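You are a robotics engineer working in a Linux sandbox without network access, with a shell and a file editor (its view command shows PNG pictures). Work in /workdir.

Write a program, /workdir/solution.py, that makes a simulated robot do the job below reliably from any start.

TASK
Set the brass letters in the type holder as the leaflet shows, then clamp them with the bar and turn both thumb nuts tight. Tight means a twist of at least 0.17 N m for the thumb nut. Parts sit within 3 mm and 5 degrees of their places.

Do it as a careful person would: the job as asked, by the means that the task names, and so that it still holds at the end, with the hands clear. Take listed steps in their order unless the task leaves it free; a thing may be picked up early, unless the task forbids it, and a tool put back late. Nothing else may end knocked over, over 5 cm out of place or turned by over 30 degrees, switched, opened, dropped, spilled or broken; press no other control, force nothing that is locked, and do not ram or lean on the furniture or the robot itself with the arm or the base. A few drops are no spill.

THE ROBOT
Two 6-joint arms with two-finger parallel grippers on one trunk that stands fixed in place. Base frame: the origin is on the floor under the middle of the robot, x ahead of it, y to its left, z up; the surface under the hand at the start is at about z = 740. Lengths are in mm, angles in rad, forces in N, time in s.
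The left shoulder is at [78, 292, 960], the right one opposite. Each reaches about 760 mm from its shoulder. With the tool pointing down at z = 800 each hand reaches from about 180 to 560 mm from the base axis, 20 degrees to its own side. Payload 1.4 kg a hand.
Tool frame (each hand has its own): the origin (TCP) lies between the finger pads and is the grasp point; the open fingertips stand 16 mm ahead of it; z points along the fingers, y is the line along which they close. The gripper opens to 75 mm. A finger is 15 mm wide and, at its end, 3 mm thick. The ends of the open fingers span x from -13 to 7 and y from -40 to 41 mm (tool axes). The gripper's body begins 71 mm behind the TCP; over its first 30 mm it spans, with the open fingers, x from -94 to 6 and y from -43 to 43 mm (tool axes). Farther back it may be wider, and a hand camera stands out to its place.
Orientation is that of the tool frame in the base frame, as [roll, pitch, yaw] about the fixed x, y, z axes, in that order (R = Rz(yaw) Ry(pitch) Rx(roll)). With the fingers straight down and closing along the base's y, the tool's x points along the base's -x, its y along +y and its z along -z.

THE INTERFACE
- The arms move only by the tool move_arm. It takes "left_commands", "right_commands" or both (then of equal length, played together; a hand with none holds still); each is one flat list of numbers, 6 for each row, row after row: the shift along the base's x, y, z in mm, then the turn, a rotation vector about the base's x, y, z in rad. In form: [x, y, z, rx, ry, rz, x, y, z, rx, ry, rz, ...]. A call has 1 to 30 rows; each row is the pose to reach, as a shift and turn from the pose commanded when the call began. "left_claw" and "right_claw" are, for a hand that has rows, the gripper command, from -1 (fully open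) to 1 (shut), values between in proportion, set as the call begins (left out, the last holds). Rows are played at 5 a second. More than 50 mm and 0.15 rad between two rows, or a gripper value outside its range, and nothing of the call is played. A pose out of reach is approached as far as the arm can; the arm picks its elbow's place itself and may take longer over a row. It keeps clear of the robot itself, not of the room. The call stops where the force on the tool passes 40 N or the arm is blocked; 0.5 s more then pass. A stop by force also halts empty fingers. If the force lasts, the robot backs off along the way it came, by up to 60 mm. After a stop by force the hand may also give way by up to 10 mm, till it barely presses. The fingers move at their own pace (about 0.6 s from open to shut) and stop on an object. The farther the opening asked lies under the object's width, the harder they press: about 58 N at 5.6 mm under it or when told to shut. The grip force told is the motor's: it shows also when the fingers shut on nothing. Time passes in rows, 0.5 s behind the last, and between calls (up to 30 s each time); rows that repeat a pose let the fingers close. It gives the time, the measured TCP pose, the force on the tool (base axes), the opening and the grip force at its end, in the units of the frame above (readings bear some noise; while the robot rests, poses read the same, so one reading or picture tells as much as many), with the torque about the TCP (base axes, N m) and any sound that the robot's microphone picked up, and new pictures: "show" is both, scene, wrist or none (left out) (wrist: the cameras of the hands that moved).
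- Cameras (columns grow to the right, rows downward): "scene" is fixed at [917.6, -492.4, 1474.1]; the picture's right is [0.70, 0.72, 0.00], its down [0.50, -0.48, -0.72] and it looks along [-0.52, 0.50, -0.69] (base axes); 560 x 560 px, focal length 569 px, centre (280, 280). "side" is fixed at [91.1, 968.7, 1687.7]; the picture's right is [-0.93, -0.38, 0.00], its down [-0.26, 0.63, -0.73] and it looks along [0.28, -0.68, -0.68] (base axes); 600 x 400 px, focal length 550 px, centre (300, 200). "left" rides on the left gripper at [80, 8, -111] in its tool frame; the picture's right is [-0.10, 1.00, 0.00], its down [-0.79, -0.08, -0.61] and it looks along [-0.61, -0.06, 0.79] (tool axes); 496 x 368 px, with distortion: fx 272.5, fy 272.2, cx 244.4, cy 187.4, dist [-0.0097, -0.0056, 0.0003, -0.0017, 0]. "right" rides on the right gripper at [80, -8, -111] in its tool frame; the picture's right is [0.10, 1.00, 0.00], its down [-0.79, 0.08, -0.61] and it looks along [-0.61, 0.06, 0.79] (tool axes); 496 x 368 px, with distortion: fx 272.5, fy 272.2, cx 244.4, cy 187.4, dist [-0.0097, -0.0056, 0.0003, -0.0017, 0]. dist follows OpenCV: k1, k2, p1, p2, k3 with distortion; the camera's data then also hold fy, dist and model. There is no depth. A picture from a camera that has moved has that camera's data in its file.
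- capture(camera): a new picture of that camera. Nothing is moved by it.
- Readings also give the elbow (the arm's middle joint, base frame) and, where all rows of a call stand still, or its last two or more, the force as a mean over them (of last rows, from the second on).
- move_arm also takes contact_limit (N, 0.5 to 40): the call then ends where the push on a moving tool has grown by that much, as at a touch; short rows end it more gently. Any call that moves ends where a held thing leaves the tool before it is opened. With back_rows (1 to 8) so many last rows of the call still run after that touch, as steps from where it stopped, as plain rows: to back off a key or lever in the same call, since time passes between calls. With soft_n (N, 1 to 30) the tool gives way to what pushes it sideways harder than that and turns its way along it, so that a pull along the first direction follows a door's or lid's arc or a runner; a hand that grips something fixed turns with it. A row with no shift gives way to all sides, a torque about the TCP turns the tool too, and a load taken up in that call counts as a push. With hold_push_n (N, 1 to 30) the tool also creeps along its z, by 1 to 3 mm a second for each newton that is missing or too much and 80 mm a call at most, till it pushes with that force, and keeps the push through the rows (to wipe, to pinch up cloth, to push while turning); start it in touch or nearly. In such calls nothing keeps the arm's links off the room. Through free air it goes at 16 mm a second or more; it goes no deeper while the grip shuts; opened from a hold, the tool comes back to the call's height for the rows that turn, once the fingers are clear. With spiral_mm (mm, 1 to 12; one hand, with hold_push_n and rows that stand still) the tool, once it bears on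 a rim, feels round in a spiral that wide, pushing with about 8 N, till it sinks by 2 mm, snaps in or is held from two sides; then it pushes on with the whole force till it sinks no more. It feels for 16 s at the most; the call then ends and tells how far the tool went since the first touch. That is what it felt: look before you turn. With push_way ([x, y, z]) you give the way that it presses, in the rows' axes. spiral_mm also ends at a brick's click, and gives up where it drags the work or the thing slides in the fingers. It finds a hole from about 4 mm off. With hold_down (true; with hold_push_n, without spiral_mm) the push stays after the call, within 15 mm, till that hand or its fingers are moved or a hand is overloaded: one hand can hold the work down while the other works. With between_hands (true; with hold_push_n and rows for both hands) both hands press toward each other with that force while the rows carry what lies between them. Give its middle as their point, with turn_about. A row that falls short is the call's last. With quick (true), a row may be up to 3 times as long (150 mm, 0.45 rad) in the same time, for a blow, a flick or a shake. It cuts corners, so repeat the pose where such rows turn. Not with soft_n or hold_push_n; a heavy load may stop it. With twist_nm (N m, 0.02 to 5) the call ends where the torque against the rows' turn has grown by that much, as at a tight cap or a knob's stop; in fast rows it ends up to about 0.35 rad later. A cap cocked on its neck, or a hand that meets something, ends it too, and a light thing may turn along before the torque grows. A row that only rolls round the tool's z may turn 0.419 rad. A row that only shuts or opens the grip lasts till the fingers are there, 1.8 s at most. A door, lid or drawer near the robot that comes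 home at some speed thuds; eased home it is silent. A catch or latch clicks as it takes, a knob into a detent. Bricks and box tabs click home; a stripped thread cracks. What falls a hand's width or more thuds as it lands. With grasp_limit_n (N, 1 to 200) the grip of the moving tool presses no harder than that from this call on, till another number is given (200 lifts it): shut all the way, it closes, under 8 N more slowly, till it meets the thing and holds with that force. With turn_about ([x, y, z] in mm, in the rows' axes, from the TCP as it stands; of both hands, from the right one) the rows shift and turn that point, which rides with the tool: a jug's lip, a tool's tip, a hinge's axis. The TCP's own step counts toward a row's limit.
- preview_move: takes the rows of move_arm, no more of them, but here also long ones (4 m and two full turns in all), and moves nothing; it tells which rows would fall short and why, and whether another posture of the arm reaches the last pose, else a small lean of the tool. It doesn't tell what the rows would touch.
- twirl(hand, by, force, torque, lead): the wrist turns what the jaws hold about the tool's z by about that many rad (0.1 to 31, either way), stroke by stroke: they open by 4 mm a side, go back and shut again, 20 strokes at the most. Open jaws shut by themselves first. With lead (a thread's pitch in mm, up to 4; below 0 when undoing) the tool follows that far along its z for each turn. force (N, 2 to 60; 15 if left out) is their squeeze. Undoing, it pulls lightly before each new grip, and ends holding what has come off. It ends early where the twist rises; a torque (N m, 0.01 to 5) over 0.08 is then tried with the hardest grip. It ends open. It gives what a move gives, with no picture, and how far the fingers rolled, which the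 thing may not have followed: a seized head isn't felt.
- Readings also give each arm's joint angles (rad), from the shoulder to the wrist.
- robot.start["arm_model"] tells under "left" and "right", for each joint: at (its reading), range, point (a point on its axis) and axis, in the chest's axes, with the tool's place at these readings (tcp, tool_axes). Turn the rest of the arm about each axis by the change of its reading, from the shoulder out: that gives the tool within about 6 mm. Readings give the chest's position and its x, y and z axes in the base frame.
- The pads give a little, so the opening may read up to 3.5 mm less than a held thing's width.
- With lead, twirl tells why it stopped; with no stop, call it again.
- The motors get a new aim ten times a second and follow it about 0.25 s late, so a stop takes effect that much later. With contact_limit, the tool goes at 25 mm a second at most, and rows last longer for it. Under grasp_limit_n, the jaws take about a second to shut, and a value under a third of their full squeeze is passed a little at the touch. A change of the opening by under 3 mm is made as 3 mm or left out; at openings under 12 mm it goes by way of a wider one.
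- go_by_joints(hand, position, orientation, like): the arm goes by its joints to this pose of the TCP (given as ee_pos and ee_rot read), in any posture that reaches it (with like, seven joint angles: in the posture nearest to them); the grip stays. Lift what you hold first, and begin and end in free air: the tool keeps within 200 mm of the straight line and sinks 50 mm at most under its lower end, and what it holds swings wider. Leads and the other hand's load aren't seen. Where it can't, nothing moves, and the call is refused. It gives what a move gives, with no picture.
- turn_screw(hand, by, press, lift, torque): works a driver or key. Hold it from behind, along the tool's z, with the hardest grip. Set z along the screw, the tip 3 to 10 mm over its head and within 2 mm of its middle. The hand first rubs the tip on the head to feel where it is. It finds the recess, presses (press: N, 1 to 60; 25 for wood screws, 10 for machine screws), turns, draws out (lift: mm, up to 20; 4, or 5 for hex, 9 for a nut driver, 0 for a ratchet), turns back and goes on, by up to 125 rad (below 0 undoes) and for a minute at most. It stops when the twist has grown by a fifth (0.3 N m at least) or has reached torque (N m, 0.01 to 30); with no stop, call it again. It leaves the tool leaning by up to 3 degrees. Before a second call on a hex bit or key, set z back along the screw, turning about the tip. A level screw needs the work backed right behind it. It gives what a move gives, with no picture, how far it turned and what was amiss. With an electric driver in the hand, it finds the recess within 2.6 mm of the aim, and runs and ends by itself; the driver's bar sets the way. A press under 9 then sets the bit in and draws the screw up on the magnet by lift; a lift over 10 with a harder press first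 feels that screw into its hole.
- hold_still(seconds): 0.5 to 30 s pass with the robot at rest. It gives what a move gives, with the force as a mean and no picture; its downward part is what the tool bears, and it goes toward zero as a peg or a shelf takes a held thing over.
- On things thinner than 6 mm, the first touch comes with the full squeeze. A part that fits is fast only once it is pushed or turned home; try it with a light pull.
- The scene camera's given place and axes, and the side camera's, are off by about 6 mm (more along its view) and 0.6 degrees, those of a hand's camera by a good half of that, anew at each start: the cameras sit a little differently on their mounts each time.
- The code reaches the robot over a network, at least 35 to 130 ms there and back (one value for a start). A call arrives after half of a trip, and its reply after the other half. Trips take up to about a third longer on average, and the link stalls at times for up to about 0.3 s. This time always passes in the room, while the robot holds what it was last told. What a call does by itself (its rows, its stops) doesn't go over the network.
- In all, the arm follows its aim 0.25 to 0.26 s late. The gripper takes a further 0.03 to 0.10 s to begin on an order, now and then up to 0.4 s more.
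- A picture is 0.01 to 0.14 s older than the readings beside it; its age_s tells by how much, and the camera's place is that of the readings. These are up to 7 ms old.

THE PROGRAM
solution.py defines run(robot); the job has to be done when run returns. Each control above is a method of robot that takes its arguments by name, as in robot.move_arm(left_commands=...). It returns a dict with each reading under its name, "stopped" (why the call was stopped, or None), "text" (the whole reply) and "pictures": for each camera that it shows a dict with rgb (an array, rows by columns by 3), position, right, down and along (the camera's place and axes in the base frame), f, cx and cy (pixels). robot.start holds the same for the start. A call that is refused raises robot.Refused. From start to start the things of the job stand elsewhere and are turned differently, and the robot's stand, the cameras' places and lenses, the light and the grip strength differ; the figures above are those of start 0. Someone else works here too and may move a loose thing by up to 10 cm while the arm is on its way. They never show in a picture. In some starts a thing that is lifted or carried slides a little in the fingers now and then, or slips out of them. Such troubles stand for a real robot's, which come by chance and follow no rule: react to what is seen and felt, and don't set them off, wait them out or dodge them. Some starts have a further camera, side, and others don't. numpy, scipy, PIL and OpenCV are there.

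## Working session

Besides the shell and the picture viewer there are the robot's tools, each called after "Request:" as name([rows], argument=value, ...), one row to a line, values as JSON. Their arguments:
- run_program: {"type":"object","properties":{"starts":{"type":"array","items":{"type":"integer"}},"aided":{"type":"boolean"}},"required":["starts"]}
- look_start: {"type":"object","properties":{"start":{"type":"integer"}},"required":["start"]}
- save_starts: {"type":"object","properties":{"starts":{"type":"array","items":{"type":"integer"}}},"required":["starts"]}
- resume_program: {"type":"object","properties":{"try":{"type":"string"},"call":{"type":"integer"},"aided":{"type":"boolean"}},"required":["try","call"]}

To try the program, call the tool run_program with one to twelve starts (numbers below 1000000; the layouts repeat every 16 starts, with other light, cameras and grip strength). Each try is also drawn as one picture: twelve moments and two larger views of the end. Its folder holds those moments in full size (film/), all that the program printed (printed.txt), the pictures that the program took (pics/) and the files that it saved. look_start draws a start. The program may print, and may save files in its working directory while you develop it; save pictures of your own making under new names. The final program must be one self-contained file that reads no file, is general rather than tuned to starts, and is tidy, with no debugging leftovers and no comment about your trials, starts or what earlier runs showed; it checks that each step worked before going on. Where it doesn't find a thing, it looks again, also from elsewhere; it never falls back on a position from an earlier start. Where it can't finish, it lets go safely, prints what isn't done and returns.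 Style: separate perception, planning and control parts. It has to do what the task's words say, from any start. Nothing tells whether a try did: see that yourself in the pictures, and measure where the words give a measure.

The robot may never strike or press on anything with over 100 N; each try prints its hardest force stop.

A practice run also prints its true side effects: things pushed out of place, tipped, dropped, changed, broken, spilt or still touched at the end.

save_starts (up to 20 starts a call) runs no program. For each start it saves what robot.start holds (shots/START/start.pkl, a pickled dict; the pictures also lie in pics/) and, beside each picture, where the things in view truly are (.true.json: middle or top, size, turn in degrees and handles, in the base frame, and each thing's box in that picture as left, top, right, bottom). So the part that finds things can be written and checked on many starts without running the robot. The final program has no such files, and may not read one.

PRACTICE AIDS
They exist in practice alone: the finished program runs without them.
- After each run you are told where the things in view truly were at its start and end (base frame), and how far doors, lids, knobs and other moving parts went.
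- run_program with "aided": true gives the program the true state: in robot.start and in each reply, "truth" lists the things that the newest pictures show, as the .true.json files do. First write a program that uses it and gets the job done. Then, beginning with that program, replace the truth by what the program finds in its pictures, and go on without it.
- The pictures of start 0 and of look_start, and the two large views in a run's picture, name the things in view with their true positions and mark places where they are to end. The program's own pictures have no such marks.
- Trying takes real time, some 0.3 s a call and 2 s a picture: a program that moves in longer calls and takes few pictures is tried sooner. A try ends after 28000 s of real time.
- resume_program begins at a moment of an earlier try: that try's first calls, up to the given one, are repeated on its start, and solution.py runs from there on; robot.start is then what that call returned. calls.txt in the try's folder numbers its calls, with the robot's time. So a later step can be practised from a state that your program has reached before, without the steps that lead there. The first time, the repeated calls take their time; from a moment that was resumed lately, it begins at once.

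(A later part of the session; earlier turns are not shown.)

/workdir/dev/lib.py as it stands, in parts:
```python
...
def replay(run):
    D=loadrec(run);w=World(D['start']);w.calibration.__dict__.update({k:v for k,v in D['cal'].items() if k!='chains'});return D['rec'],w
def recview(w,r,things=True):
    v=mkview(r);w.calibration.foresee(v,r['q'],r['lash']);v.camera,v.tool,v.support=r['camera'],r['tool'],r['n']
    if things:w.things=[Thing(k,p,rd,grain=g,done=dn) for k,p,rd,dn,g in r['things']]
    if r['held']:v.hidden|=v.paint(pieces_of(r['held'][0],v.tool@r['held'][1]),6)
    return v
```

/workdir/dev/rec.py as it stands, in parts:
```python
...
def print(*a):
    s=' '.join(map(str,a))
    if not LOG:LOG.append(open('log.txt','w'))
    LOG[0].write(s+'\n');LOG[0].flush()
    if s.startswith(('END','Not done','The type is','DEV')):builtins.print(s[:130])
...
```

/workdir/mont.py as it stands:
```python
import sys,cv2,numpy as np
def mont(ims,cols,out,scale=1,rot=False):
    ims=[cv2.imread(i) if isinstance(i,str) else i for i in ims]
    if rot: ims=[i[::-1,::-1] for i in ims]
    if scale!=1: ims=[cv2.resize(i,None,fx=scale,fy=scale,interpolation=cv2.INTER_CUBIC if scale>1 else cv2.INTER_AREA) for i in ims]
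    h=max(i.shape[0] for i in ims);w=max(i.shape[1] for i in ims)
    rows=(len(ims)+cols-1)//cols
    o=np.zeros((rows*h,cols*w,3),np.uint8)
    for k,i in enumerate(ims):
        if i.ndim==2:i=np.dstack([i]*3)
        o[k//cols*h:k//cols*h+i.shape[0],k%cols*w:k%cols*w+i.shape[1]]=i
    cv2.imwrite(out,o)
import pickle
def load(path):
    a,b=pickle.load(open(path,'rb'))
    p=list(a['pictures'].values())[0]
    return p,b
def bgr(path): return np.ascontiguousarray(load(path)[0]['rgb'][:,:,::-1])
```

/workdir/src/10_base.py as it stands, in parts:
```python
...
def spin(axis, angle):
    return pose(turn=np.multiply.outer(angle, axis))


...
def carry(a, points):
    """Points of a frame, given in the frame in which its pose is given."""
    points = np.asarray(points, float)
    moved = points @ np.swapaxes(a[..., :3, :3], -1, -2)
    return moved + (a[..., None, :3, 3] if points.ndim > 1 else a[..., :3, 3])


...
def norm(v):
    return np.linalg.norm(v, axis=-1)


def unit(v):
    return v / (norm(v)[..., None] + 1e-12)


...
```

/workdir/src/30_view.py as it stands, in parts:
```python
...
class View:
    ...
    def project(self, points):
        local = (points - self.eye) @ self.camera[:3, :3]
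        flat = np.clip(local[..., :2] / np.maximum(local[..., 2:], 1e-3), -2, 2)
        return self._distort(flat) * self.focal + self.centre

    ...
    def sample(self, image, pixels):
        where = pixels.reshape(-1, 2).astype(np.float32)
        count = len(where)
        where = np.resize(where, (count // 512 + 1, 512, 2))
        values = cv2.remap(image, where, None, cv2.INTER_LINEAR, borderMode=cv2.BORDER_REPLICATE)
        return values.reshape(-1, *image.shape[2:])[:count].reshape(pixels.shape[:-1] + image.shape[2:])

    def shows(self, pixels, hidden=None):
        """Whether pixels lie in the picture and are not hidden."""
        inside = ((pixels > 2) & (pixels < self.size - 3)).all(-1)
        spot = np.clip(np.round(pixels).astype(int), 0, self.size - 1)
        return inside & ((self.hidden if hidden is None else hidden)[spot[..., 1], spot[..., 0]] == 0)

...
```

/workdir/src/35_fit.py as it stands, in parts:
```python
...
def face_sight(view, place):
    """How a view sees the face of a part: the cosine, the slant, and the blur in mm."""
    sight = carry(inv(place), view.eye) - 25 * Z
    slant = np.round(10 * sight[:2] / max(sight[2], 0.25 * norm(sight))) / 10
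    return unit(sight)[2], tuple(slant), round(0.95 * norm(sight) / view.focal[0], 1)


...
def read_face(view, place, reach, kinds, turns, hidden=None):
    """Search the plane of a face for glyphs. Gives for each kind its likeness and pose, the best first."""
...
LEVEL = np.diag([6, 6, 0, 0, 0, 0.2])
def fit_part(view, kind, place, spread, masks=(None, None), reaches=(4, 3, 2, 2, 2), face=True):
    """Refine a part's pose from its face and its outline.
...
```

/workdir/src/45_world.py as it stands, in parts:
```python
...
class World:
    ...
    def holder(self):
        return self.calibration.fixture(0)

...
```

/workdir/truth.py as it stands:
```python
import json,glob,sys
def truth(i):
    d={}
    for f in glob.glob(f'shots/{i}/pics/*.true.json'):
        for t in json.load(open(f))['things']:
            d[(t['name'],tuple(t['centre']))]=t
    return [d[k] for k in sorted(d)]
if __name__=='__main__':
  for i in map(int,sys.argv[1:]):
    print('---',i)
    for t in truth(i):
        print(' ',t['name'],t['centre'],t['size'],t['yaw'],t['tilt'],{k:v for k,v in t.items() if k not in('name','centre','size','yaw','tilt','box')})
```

View /workdir/runs/033_start24/film.png

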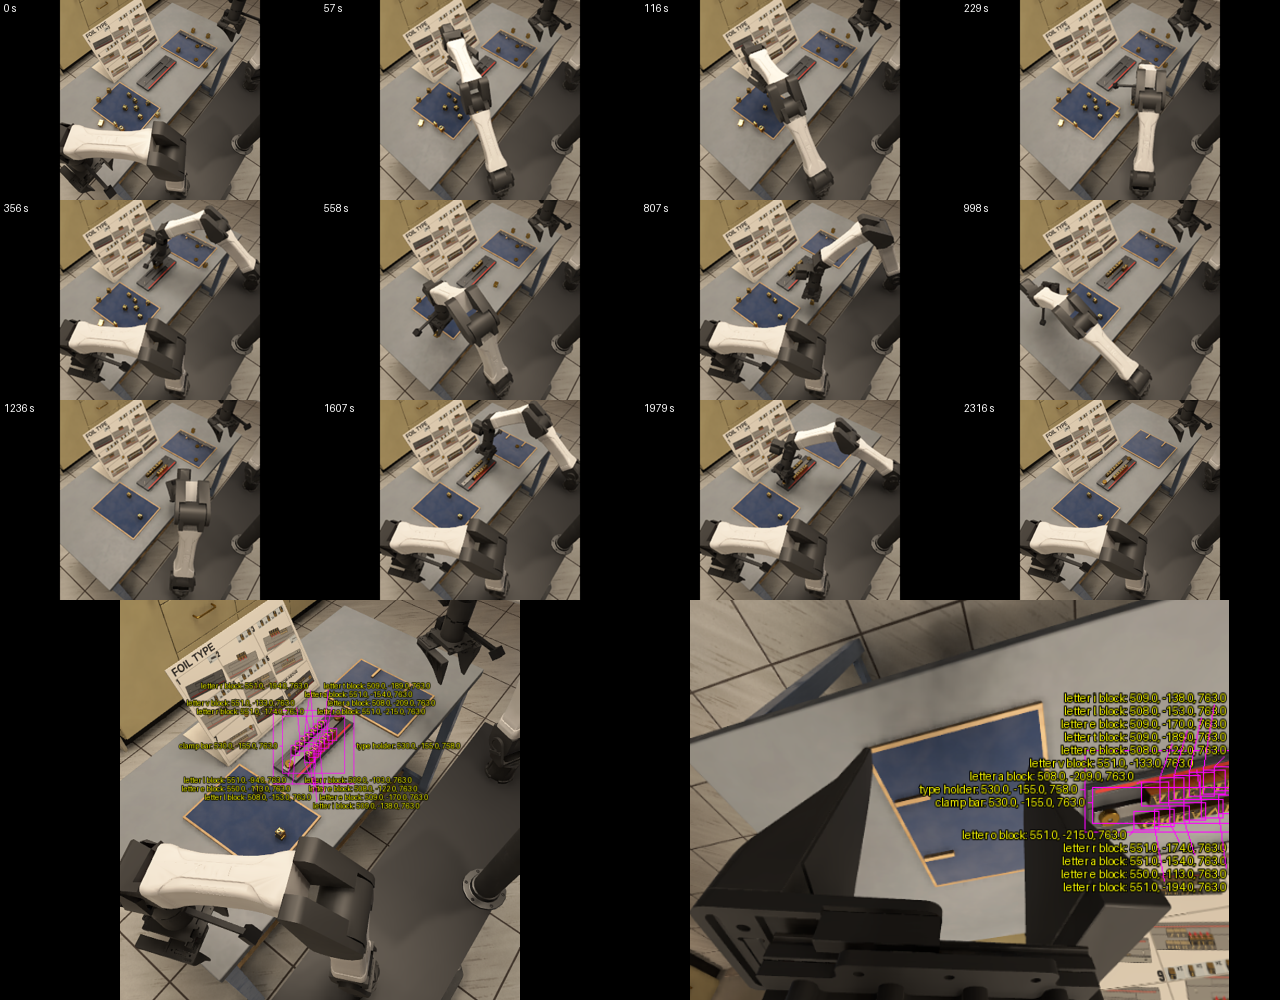

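```bash
cd /workdir && cat dev/lib.py && cat c3.py && ls runs/033_start24 runs/033_start24/film && cat sm.sh && ./sm.sh 033; ls /tmp/*.png | head -50
```

```text
import glob,pickle,sys,time
import numpy as np
np.set_printoptions(precision=2,suppress=True,linewidth=190)
for f in sorted(glob.glob('/workdir/src/[1-8]*.py')): exec(compile(open(f).read(),f,'exec'))
sys.path.insert(0,'/workdir')
from mont import mont
def reading(r,side): return pose(r[side+'_ee_pos'],Rotation.from_euler('xyz',r[side+'_ee_rot']).as_rotvec())
def canvas(v,S=2): return cv2.resize(np.clip(v.rgb[:,:,::-1],0,255).astype(np.uint8),None,fx=S,fy=S,interpolation=cv2.INTER_CUBIC)
def dots(im,px,S=2,col=(0,255,0)):
    for p in np.round((px+.5)*S-.5).astype(int):
        if 0<=p[0]<im.shape[1] and 0<=p[1]<im.shape[0]: im[p[1],p[0]]=col
    return im
def edgeof(im,mask,S=2,col=(255,0,255)):
    m=cv2.resize(mask.astype(np.uint8),None,fx=S,fy=S,interpolation=cv2.INTER_NEAREST);im[cv2.dilate(m,None)!=m]=col;return im
def loadrec(path):
    D=pickle.load(open(path+'/rec.pkl','rb'));return D
def mkview(r):
    return View(dict(r['pic'],rgb=cv2.imdecode(r['png'],1)),r['side'],r['opening'])
from truth import truth
GOOD=['runs/015_start0','runs/015_start15','runs/015_start5','runs/015_start2','runs/015_start11','runs/014_start13']
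def dataset(path):
    """views with their located cameras, truth (my frame), world"""
    D=loadrec(path);w=World(D['start']);w.calibration.__dict__.update({k:v for k,v in D['cal'].items() if k!='chains'});cal=w.calibration
    V=[]
    # relocate with the final calibration
    saved=cal.records;x=cal.x.copy();cov=cal.cov.copy();cal.solve=lambda:None
    for r in D['rec']:
        cal.records={s:[0]*20 for s in SIDES}
        v=mkview(r);v.support=cal.locate(v,r['q'],r['lash']);v.tag=r['tag'];v.raw=cv2.imdecode(r['png'],1);V.append(v)
    T=truth(int(path.split('start')[1])%16);H=[t for t in T if 'holder' in t['name']][0]
    M=w.holder@pose((-H['centre'][0],-H['centre'][1],-740));out=[]
    for t in T:
        if 'letter' in t['name']:
            out.append(dict(letter=t['name'].split()[1].upper(),centre=carry(M,t['centre']),tilt=t['tilt'],yaw=(t['yaw']+90)*DEG+heading(M[:3,0]),foot=t['foot_top_z'][0]))
    return w,V,out
def quickset(path):
    D=loadrec(path);S=pickle.load(open(path+'/ds.pkl','rb'));w=World(D['start']);w.calibration.__dict__.update({k:v for k,v in D['cal'].items() if k!='chains'});V=[]
    for r,(c,t,n,tag) in zip(D['rec'],S['views']):
        v=mkview(r);w.calibration.foresee(v,r['q'],r['lash']);v.camera,v.tool,v.support,v.tag=c,t,n,tag;V.append(v)
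    return w,V,S['T']
def crop(v,p,draws=(),S=3,R=40):
    im=canvas(v,S)
    for px,col in draws:dots(im,px,S,col)
    c=(v.project(p)+.5)*S-.5
    return np.ascontiguousarray(cv2.getRectSubPix(im,(2*R*S,2*R*S),tuple(map(float,np.round(c)+.5)))[::-1,::-1])
def replay(run):
    D=loadrec(run);w=World(D['start']);w.calibration.__dict__.update({k:v for k,v in D['cal'].items() if k!='chains'});return D['rec'],w
def recview(w,r,things=True):
    v=mkview(r);w.calibration.foresee(v,r['q'],r['lash']);v.camera,v.tool,v.support=r['camera'],r['tool'],r['n']
    if things:w.things=[Thing(k,p,rd,grain=g,done=dn) for k,p,rd,dn,g in r['things']]
    if r['held']:v.hidden|=v.paint(pieces_of(r['held'][0],v.tool@r['held'][1]),6)
    return v
from dev.lib import *
# c3.py run x,y,z n,n,... : close-ups and readings
run=sys.argv[1];R,w=replay('runs/'+run);ims=[]
for spec in sys.argv[2:]:
  p,ns=spec.split(':');p=np.array(list(map(float,p.split(','))))
  for n in map(int,ns.split(',')):
    v=recview(w,R[n]);c=v.project(p+10*Z);raw=cv2.imdecode(R[n]['png'],1)[:,:,::-1];h=int(30*v.focal[0]/norm(p-v.eye))
    im=cv2.resize(cv2.getRectSubPix(np.ascontiguousarray(raw),(2*h,2*h),tuple(map(float,c))),(220,220),interpolation=cv2.INTER_CUBIC);cv2.putText(im,'#%d %s'%(n,R[n]['side'][0]),(2,14),0,.5,(0,255,0));ims.append(im)
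    th=min(w.things,key=lambda t:norm(t.middle-p),default=None);th=th if th and norm(th.middle-p)<25 else None
    masks=w.masks(v,p,th);g=read_face(v,pose(p-15.5*Z),14,tuple(WIDTHS),np.arange(0,360,15)*DEG,masks[0])[:5]
    print(n,'grain %.2f'%w.grain(v,pose(p)),' '.join('%s %.2f>%.3f/%.2f e%.1f;'%(k,l,f.face,f.outline,evidence(k,f.face)) for k,l,pl in g for f in [w.refine(v,k,pl,masks)]))
while len(ims)%6:ims.append(0*ims[0])
cv2.imwrite('/tmp/a.png',np.vstack([np.hstack(ims[i:i+6]) for i in range(0,len(ims),6)]))
runs/033_start24:
calls.txt
film
film.png
log.txt
pics
printed.txt
rec.pkl
solution.py

runs/033_start24/film:
00_0s.png
01_57s.png
02_116s.png
03_229s.png
04_356s.png
05_558s.png
06_807s.png
07_998s.png
08_1236s.png
09_1607s.png
10_1979s.png
11_2316s.png
#!/bin/bash
# sm.sh RUNPREFIX: one summary per start
for d in runs/$1_start*; do echo "== $d $(grep -c '^  pick' $d/log.txt) picks, $(grep -c '^  inspect' $d/log.txt) inspects, $(grep -c '^  search' $d/log.txt) searches, $(grep -c 'lower_bar' $d/log.txt) lowers, $(grep -c 'sank' $d/log.txt) touches, $(grep -c 'make_room' $d/log.txt) make_room; $(grep '^END' $d/log.txt | cut -c1-32)"; grep -h "^Trying\|^BUG\|SOUND\|STOPPED\|REFUSED\|Not done\|DEV" $d/log.txt | cut -c1-110 | sort | uniq -c | sort -rn | head -8; done
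== runs/033_start16 26 picks, 20 inspects, 2 searches, 0 lowers, 24 touches, 0 make_room; END t2076 call 1072 mishaps 1 ro
      1 Trying again: the L is not as it was.
== runs/033_start19 22 picks, 12 inspects, 8 searches, 0 lowers, 6 touches, 0 make_room; END t1716 call 936 mishaps 1 row
      1 Trying again: the right arm stopped: stopped in row 7 (right hand): the held thing left the tool; the commande
      1      STOPPED stopped in row 7 (right hand): the held thing left the tool; the commanded pose is now the measur
      1      SOUND ['heard: thud']
== runs/033_start21 24 picks, 15 inspects, 7 searches, 0 lowers, 4 touches, 0 make_room; END t2047 call 1089 mishaps 1 ro
      1 Trying again: the left arm stopped: stopped in row 7 (left hand): the held thing left the tool; the commanded 
      1      STOPPED stopped in row 7 (left hand): the held thing left the tool; the commanded pose is now the measure
== runs/033_start24 28 picks, 10 inspects, 2 searches, 0 lowers, 8 touches, 0 make_room; END t2316 call 1254 mishaps 5 ro
      2 Trying again: the right arm stopped: stopped in row 11 (right hand): the held thing left the tool; the command
      2      STOPPED stopped in row 11 (right hand): the held thing left the tool; the commanded pose is now the measu
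      1 Trying again: the right arm stopped: stopped in row 7 (right hand): the held thing left the tool; the commande
      1 Trying again: the right arm stopped: stopped in row 15 (right hand): the held thing left the tool; the command
      1 Trying again: the left arm stopped: stopped in row 5 (left hand): the held thing left the tool; the commanded 
      1      STOPPED stopped in row 7 (right hand): the held thing left the tool; the commanded pose is now the measur
      1      STOPPED stopped in row 5 (left hand): the held thing left the tool; the commanded pose is now the measure
      1      STOPPED stopped in row 15 (right hand): the held thing left the tool; the commanded pose is now the measu
/tmp/a.png
/tmp/b.png
```

```bash
cd /workdir && cat > u1.py <<'P'
from dev.lib import *
# average rectified faces of seated O / I in true orientation
runs={'033_start24':dict(O=90,I=90),'033_start16':dict(O=-90,I=-90),'033_start19':dict(O=90,I=-90),'033_start21':dict(O=-90,I=90)}
rows=[]
for kind in 'OI':
  ims=[]
  for run,T in runs.items():
    R,w=replay('runs/'+run);acc=[]
    for r in R:
        th=[t for t in r['things'] if t[0]==kind and t[3]]
        if not th or 'camera' not in r:continue
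        v=recview(w,r);p=th[0][1]
        c=face_sight(v,p)[0]
        if c<0.75 or norm(p[:3,3]-v.eye)>210:continue
        if not v.shows(v.project(carry(p,np.array([[x,y,31] for x in(-12,12) for y in (-12,12)])))).all():continue
        _,_,f=read_face(v,p,4,(kind,),[0],v.hidden)[0];fit=fit_part(v,kind,f,LEVEL,(v.hidden,1+v.hidden),(2,2,2))
        if fit.face<0.95:continue
        g=np.linspace(-14,14,224);pts=np.stack([*np.meshgrid(g,g),np.full((224,224),31.)],-1)
        pl=fit.pose
        if pl[:3,0]@w.holder[:3,0]<0: pl=pl@spin(Z,np.pi)
        acc.append(v.sample(v.rgb,v.project(carry(pl,pts))))
    print(kind,run,len(acc),T[kind]);m=np.mean(acc,0) if acc else np.zeros((224,224,3));im=np.clip(m[:,:,::-1],0,255).astype(np.uint8).copy();cv2.putText(im,str(T[kind]),(2,14),0,.5,(0,255,0));ims.append(im)
  rows.append(np.hstack(ims))
cv2.imwrite('/tmp/a.png',np.vstack(rows))
P
python u1.py; cat src/25_shape.py | sed -n 1,70p
```

```text
O 033_start24 10 90
O 033_start16 7 -90
O 033_start19 11 90
O 033_start21 14 -90
I 033_start24 4 90
I 033_start16 4 -90
I 033_start19 2 -90
I 033_start21 3 90
# A block's frame lies under the middle of its foot; x points to the glyph's top, z to its face.
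WIDTHS = dict(A=21.0, E=18.0, F=17.0, I=13.0, L=17.0, O=21.0, P=19.0, R=20.0, T=19.0, V=22.0)
FOOT_DEPTH, FOOT_HEIGHT, BODY_DEPTH, BODY_HEIGHT, TYPE_HEIGHT = 22.0, 9.0, 18.0, 29.5, 31.0
NUT_RADIUS, NUT_HEIGHT, NUT_BORE = 12.0, 10.0, 3.1
WEIGHTS = dict(nut=0.4, bar=3.3)
BAR_HALF, BAR_HEIGHT, BAR_BORE = (10.5, 130.0), 8.0, 3.8

# The glyphs as they stand on the blocks, mirrored: strokes (left, right, bottom, top, slant) ...
STROKES = dict(
    A=[(-7.8, -3.7, -7, 7, 6), (6.1, 7.7, -7, 7, -6), (-8.5, -1.5, -7, -5.8, 0), (3.6, 8.4, -7, -5.8, 0),
       (-2.5, 4.5, -2.4, -1.1, 0)],
    E=[(1.5, 5.4, -7, 7, 0), (-5.8, 7.1, 5.6, 7, 0), (-6.5, 7.1, -7, -5.6, 0), (-3, 1.6, -0.6, 0.8, 0),
       (-3.8, -2.5, -2.1, 2.2, 0), (-5.9, -4.5, 3.3, 7, 0), (-6.6, -4.8, -7, -3, -0.7)],
    F=[(0.7, 4.5, -7, 7, 0), (-6.2, 6.2, 5.6, 7, 0), (-1.6, 6.2, -7, -5.7, 0), (-3.2, 1.4, -1.1, 0.3, 0),
       (-4.3, -2.8, -2.7, 1.9, 0), (-6.2, -4.7, 3.3, 7, 0)],
    I=[(-2.3, 2.3, -7, 7, 0), (-4.7, 4.7, 5.8, 7, 0), (-4.7, 4.7, -7, -5.8, 0)],
    L=[(1.4, 5, -7, 7, 0), (-0.6, 6.6, 5.8, 7, 0), (-6, 6.6, -7, -5.6, 0), (-5.7, -4.1, -7, -2.9, -0.9)],
    O=[],
    P=[(1.3, 5.6, -7, 7, 0), (-0.6, 7.4, 5.7, 7, 0), (-1.3, 7.4, -7, -5.7, 0), (-0.6, 2.9, -1.4, 0, 0)],
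    R=[(2.6, 6.4, -7, 7, 0), (0, 8, 5.6, 7, 0), (0.9, 8, -7, -5.8, 0), (-7.3, -3.2, -7, -0.7, 4.7),
       (-8, -4, -7, -5.8, 0), (0, 3, -1.2, 0.2, 0)],
    T=[(-2, 2, -7, 7, 0), (-7.8, 7.8, 5.6, 7, 0), (-4.4, 4.4, -7, -5.8, 0), (-7.8, -6.2, 3, 7, 0), (6.2, 7.8, 3, 7, 0)],
    V=[(-0.9, 1.1, -7, 7, -7), (-1.5, 2.9, -3.8, 7, 5.4), (-0.9, 1.3, -7, -3.8, 1.6), (-8.9, -3.9, 5.8, 7, 0),
       (1.9, 8.9, 5.8, 7, 0)])
# ... and bowls (middle, outer radii, inner radii, right end).
BOWLS = dict(O=((0, 0), (8.9, 7), (4.6, 5.8), 9), P=((-0.6, 2.8), (6.9, 4.2), (2.3, 2.9), 0),
             R=((0.3, 2.8), (5.9, 4.2), (2, 2.7), 0.6))


GRAIN, SHEET = 0.25, 56  # faces are drawn with cells this size, this many to each side
CELL = 3 * GRAIN  # and are compared with pictures on a grid this fine


@lru_cache(maxsize=None)
def ink(kind):
    """The bright parts of a face, drawn over its x and y."""
    fine = (np.arange(5 * (2 * SHEET + 1)) - 5 * SHEET - 2) * GRAIN / 5
    v, u = np.meshgrid(fine, -fine, indexing="ij")
    bright = np.hypot(u, v) > NUT_BORE if kind == "nut" else np.zeros(u.shape, bool)
    for left, right, bottom, top, slant in STROKES.get(kind, ()):
        across = u - slant * (v - bottom) / (top - bottom)
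        bright |= (across > left) & (across < right) & (v > bottom) & (v < top)
    if kind in BOWLS:
        middle, outer, inner, end = BOWLS[kind]
        offset = np.dstack([u, v]) - middle
        bright |= (norm(offset / outer) < 1) & (norm(offset / inner) > 1) & (u < end)
    return cv2.resize(bright.astype(np.float32), (2 * SHEET + 1,) * 2, interpolation=cv2.INTER_AREA)


class Shape:
    """A prism: a counter-clockwise profile in a frame's x-y plane, drawn out along its z."""

    def __init__(self, profile, frame, low, high, boxes, convex=False):
        self.boxes = [(np.array(a, float), np.array(b, float)) for a, b in boxes]
        ring = np.c_[profile, np.zeros(len(profile))]
        ahead, before = np.roll(ring, -1, 0), np.roll(ring, 1, 0)
        rows = []
        for point, following, previous in zip(ring, ahead, before):
            normal, last = np.cross(unit(following - point), Z), np.cross(unit(point - previous), Z)
            edges = [(point + z * Z, following + z * Z, normal, s * Z) for z, s in ((low, -1), (high, 1))]
            if np.cross(last, normal)[2] > 0:
                edges.append((point + low * Z, point + high * Z, last, normal))
            for a, b, first, second in edges:
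                count = max(1, int(norm(b - a) / 2))
                rows += [[a + t * (b - a), unit(b - a), first, second] for t in (np.arange(count) + 0.7) / (count + 0.4)]
        self.points, self.along, self.first, self.second = np.moveaxis(np.array(rows) @ frame[:3, :3].T, 1, 0)
        self.corners = carry(frame, np.vstack([ring + low * Z, ring + high * Z]))
        self.pieces = [self.corners] if convex else [grid(*zip(a, b)) for a, b in self.boxes]
        self.middle = (self.corners.min(0) + self.corners.max(0)) / 2
```

View /tmp/a.png

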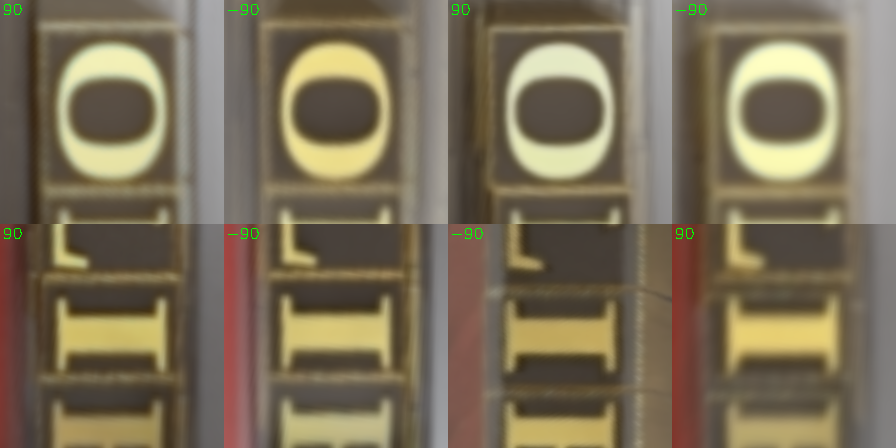

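```bash
cd /workdir && cat > u2.py <<'P'
from dev.lib import *
# average rectified +x / -x sides of upright loose blocks that are not reversible
acc={1:[],-1:[]}
for run in ['033_start24','033_start16','033_start19','033_start21']:
    R,w=replay('runs/'+run)
    for r in R[::2]:
        if 'camera' not in r:continue
        th=[t for t in r['things'] if t[0] in 'AVRT' and t[2] and not t[3] and t[1][2,2]>0.999 and t[4]<1.2]
        if not th:continue
        v=recview(w,r)
        for t in th:
            p=t[1]
            for s in (1,-1):
                d=v.eye-carry(p,(9*s,0,18))
                if norm(d)>240 or unit(d)@p[:3,0]*s<0.45:continue
                pts=np.stack([np.full((264,224),9.*s),*np.meshgrid(np.linspace(-14,14,224),np.linspace(32,-1,264))],-1)
                px=v.project(carry(p,pts))
                if not v.shows(px[::20,::20]).all():continue
                acc[s].append(v.sample(v.rgb,px))
print({s:len(a) for s,a in acc.items()})
rows=[np.hstack([np.clip(m[:,:,::-1],0,255).astype(np.uint8) for m in [np.median(acc[s],0)]+acc[s][::max(1,len(acc[s])//4)][:4]]) for s in (1,-1)]
cv2.imwrite('/tmp/a.png',np.vstack(rows))
P
python u2.py
```

```text
{1: 0, -1: 1}
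numpy/_core/fromnumeric.py:3860: RuntimeWarning: Mean of empty slice.
  return _methods._mean(a, axis=axis, dtype=dtype,
numpy/_core/_methods.py:144: RuntimeWarning: invalid value encountered in scalar divide
  ret = ret.dtype.type(ret / rcount)
Traceback (most recent call last):
  File "/workdir/u2.py", line 21, in <module>
    rows=[np.hstack([np.clip(m[:,:,::-1],0,255).astype(np.uint8) for m in [np.median(acc[s],0)]+acc[s][::max(1,len(acc[s])//4)][:4]]) for s in (1,-1)]
                             ~^^^^^^^^^^
IndexError: invalid index to scalar variable.
```

View /tmp/a.png

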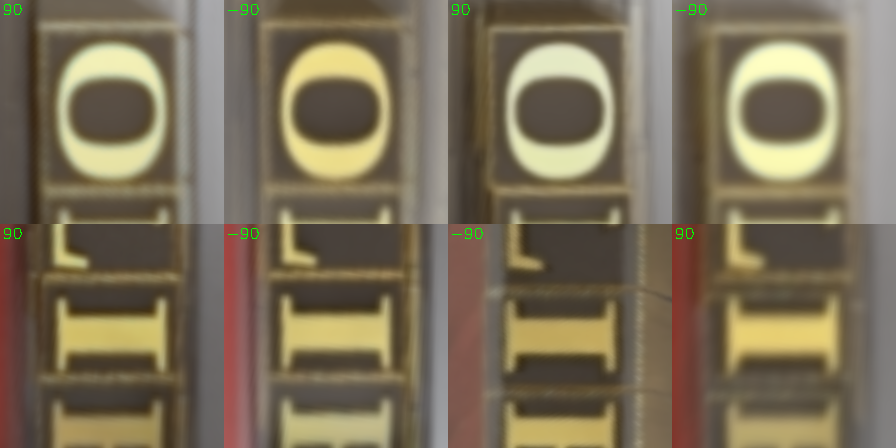

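```bash
cd /workdir && sed -i "s/in 'AVRT' and t\[2\] and not t\[3\] and t\[1\]\[2,2\]>0.999 and t\[4\]<1.2/in 'AVRTELFP' and t[2] and t[1][2,2]>0.999/; s/R\[::2\]/R/; s/<0.45:continue/<0.4:continue/; s/if norm(d)>240/if (t[3] and s==1) or norm(d)>260/" u2.py && python u2.py
```

```text
{1: 24, -1: 168}
```

View /tmp/a.png

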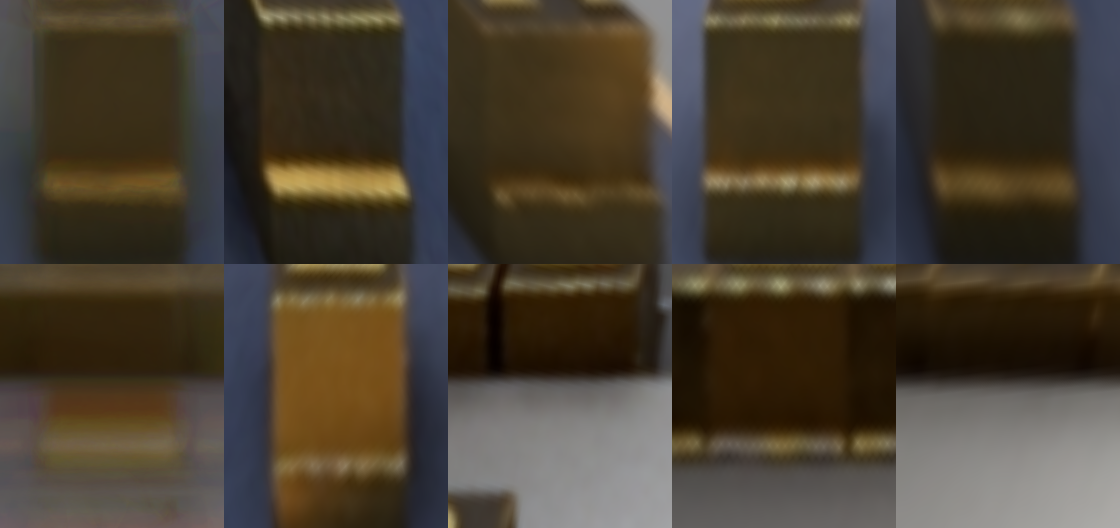

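```bash
cd /workdir && cp -r src /tmp/src_033 && grep -h "start_nut\|sank\|is_caught\|pull_tight\|nut_height\|Trying" runs/033_start16/log.txt | cut -c1-150 | head -60
```

```text
Trying again: the L is not as it was.
  start_nut right 180  [t1350 c768]
     sank False [ 4.   2.6 -1.5]
     sank True [-0.2  0.1 -4.9]
     nut_height 31.7
     nut_height 28.2
     nut_height 29.0
     pull_tight 0.27 read -0.03 0.02 0.01 0.25 0.27 tilt 0 angle 180
     nut_height 27.1
  start_nut left 170  [t1672 c906]
     sank False [ 3.8 -0.3  0.5]
     sank False [ 0.9 -0.7  0.7]
     sank False [-0.7  1.8  0.6]
     sank False [-0.3 -1.4  0.8]
     is_caught False
     sank False [-1.6  0.6  0.7]
     sank False [4.4 2.5 0.6]
     sank False [-2.7 -2.4  0.7]
     sank False [ 3.3 -0.9  1. ]
     is_caught False
     sank False [-3.5  1.1  0.7]
     sank False [3.3 6.3 0.7]
     sank False [ 0.6 -3.1  0.7]
     sank False [-4.5  1.2  0.8]
     is_caught False
     sank False [0.1 3.1 0.5]
     sank False [ 3.9 -3.4  1. ]
     sank False [-4.  -4.2  0.9]
     sank False [-0.   6.3  0.7]
     is_caught False
     sank False [-1.8  3.   0.7]
     sank False [-5.2 -3.4  1. ]
     sank False [-2.9  7.6  0.6]
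     sank False [6.5 0.3 0.6]
     is_caught False
     sank False [ 4.3 -3.5  0.9]
     sank True [-4.  -5.4 -2.8]
     nut_height 33.5
     nut_height 29.5
     nut_height 28.8
     pull_tight 0.27 read 0.01 0.25 0.27 -0.02 -0.02 -0.01 0.02 0.05 0.04 0.06 0.10 0.07 0.18 0.25 tilt 0 angle 180
     nut_height 27.7
     nut_height 26.6
     pull_tight 0.34 read -0.02 -0.01 0.02 0.05 0.04 0.06 0.10 0.07 0.18 0.25 0.01 -0.02 -0.03 0.33 tilt 0 angle 180
     nut_height 26.7
```

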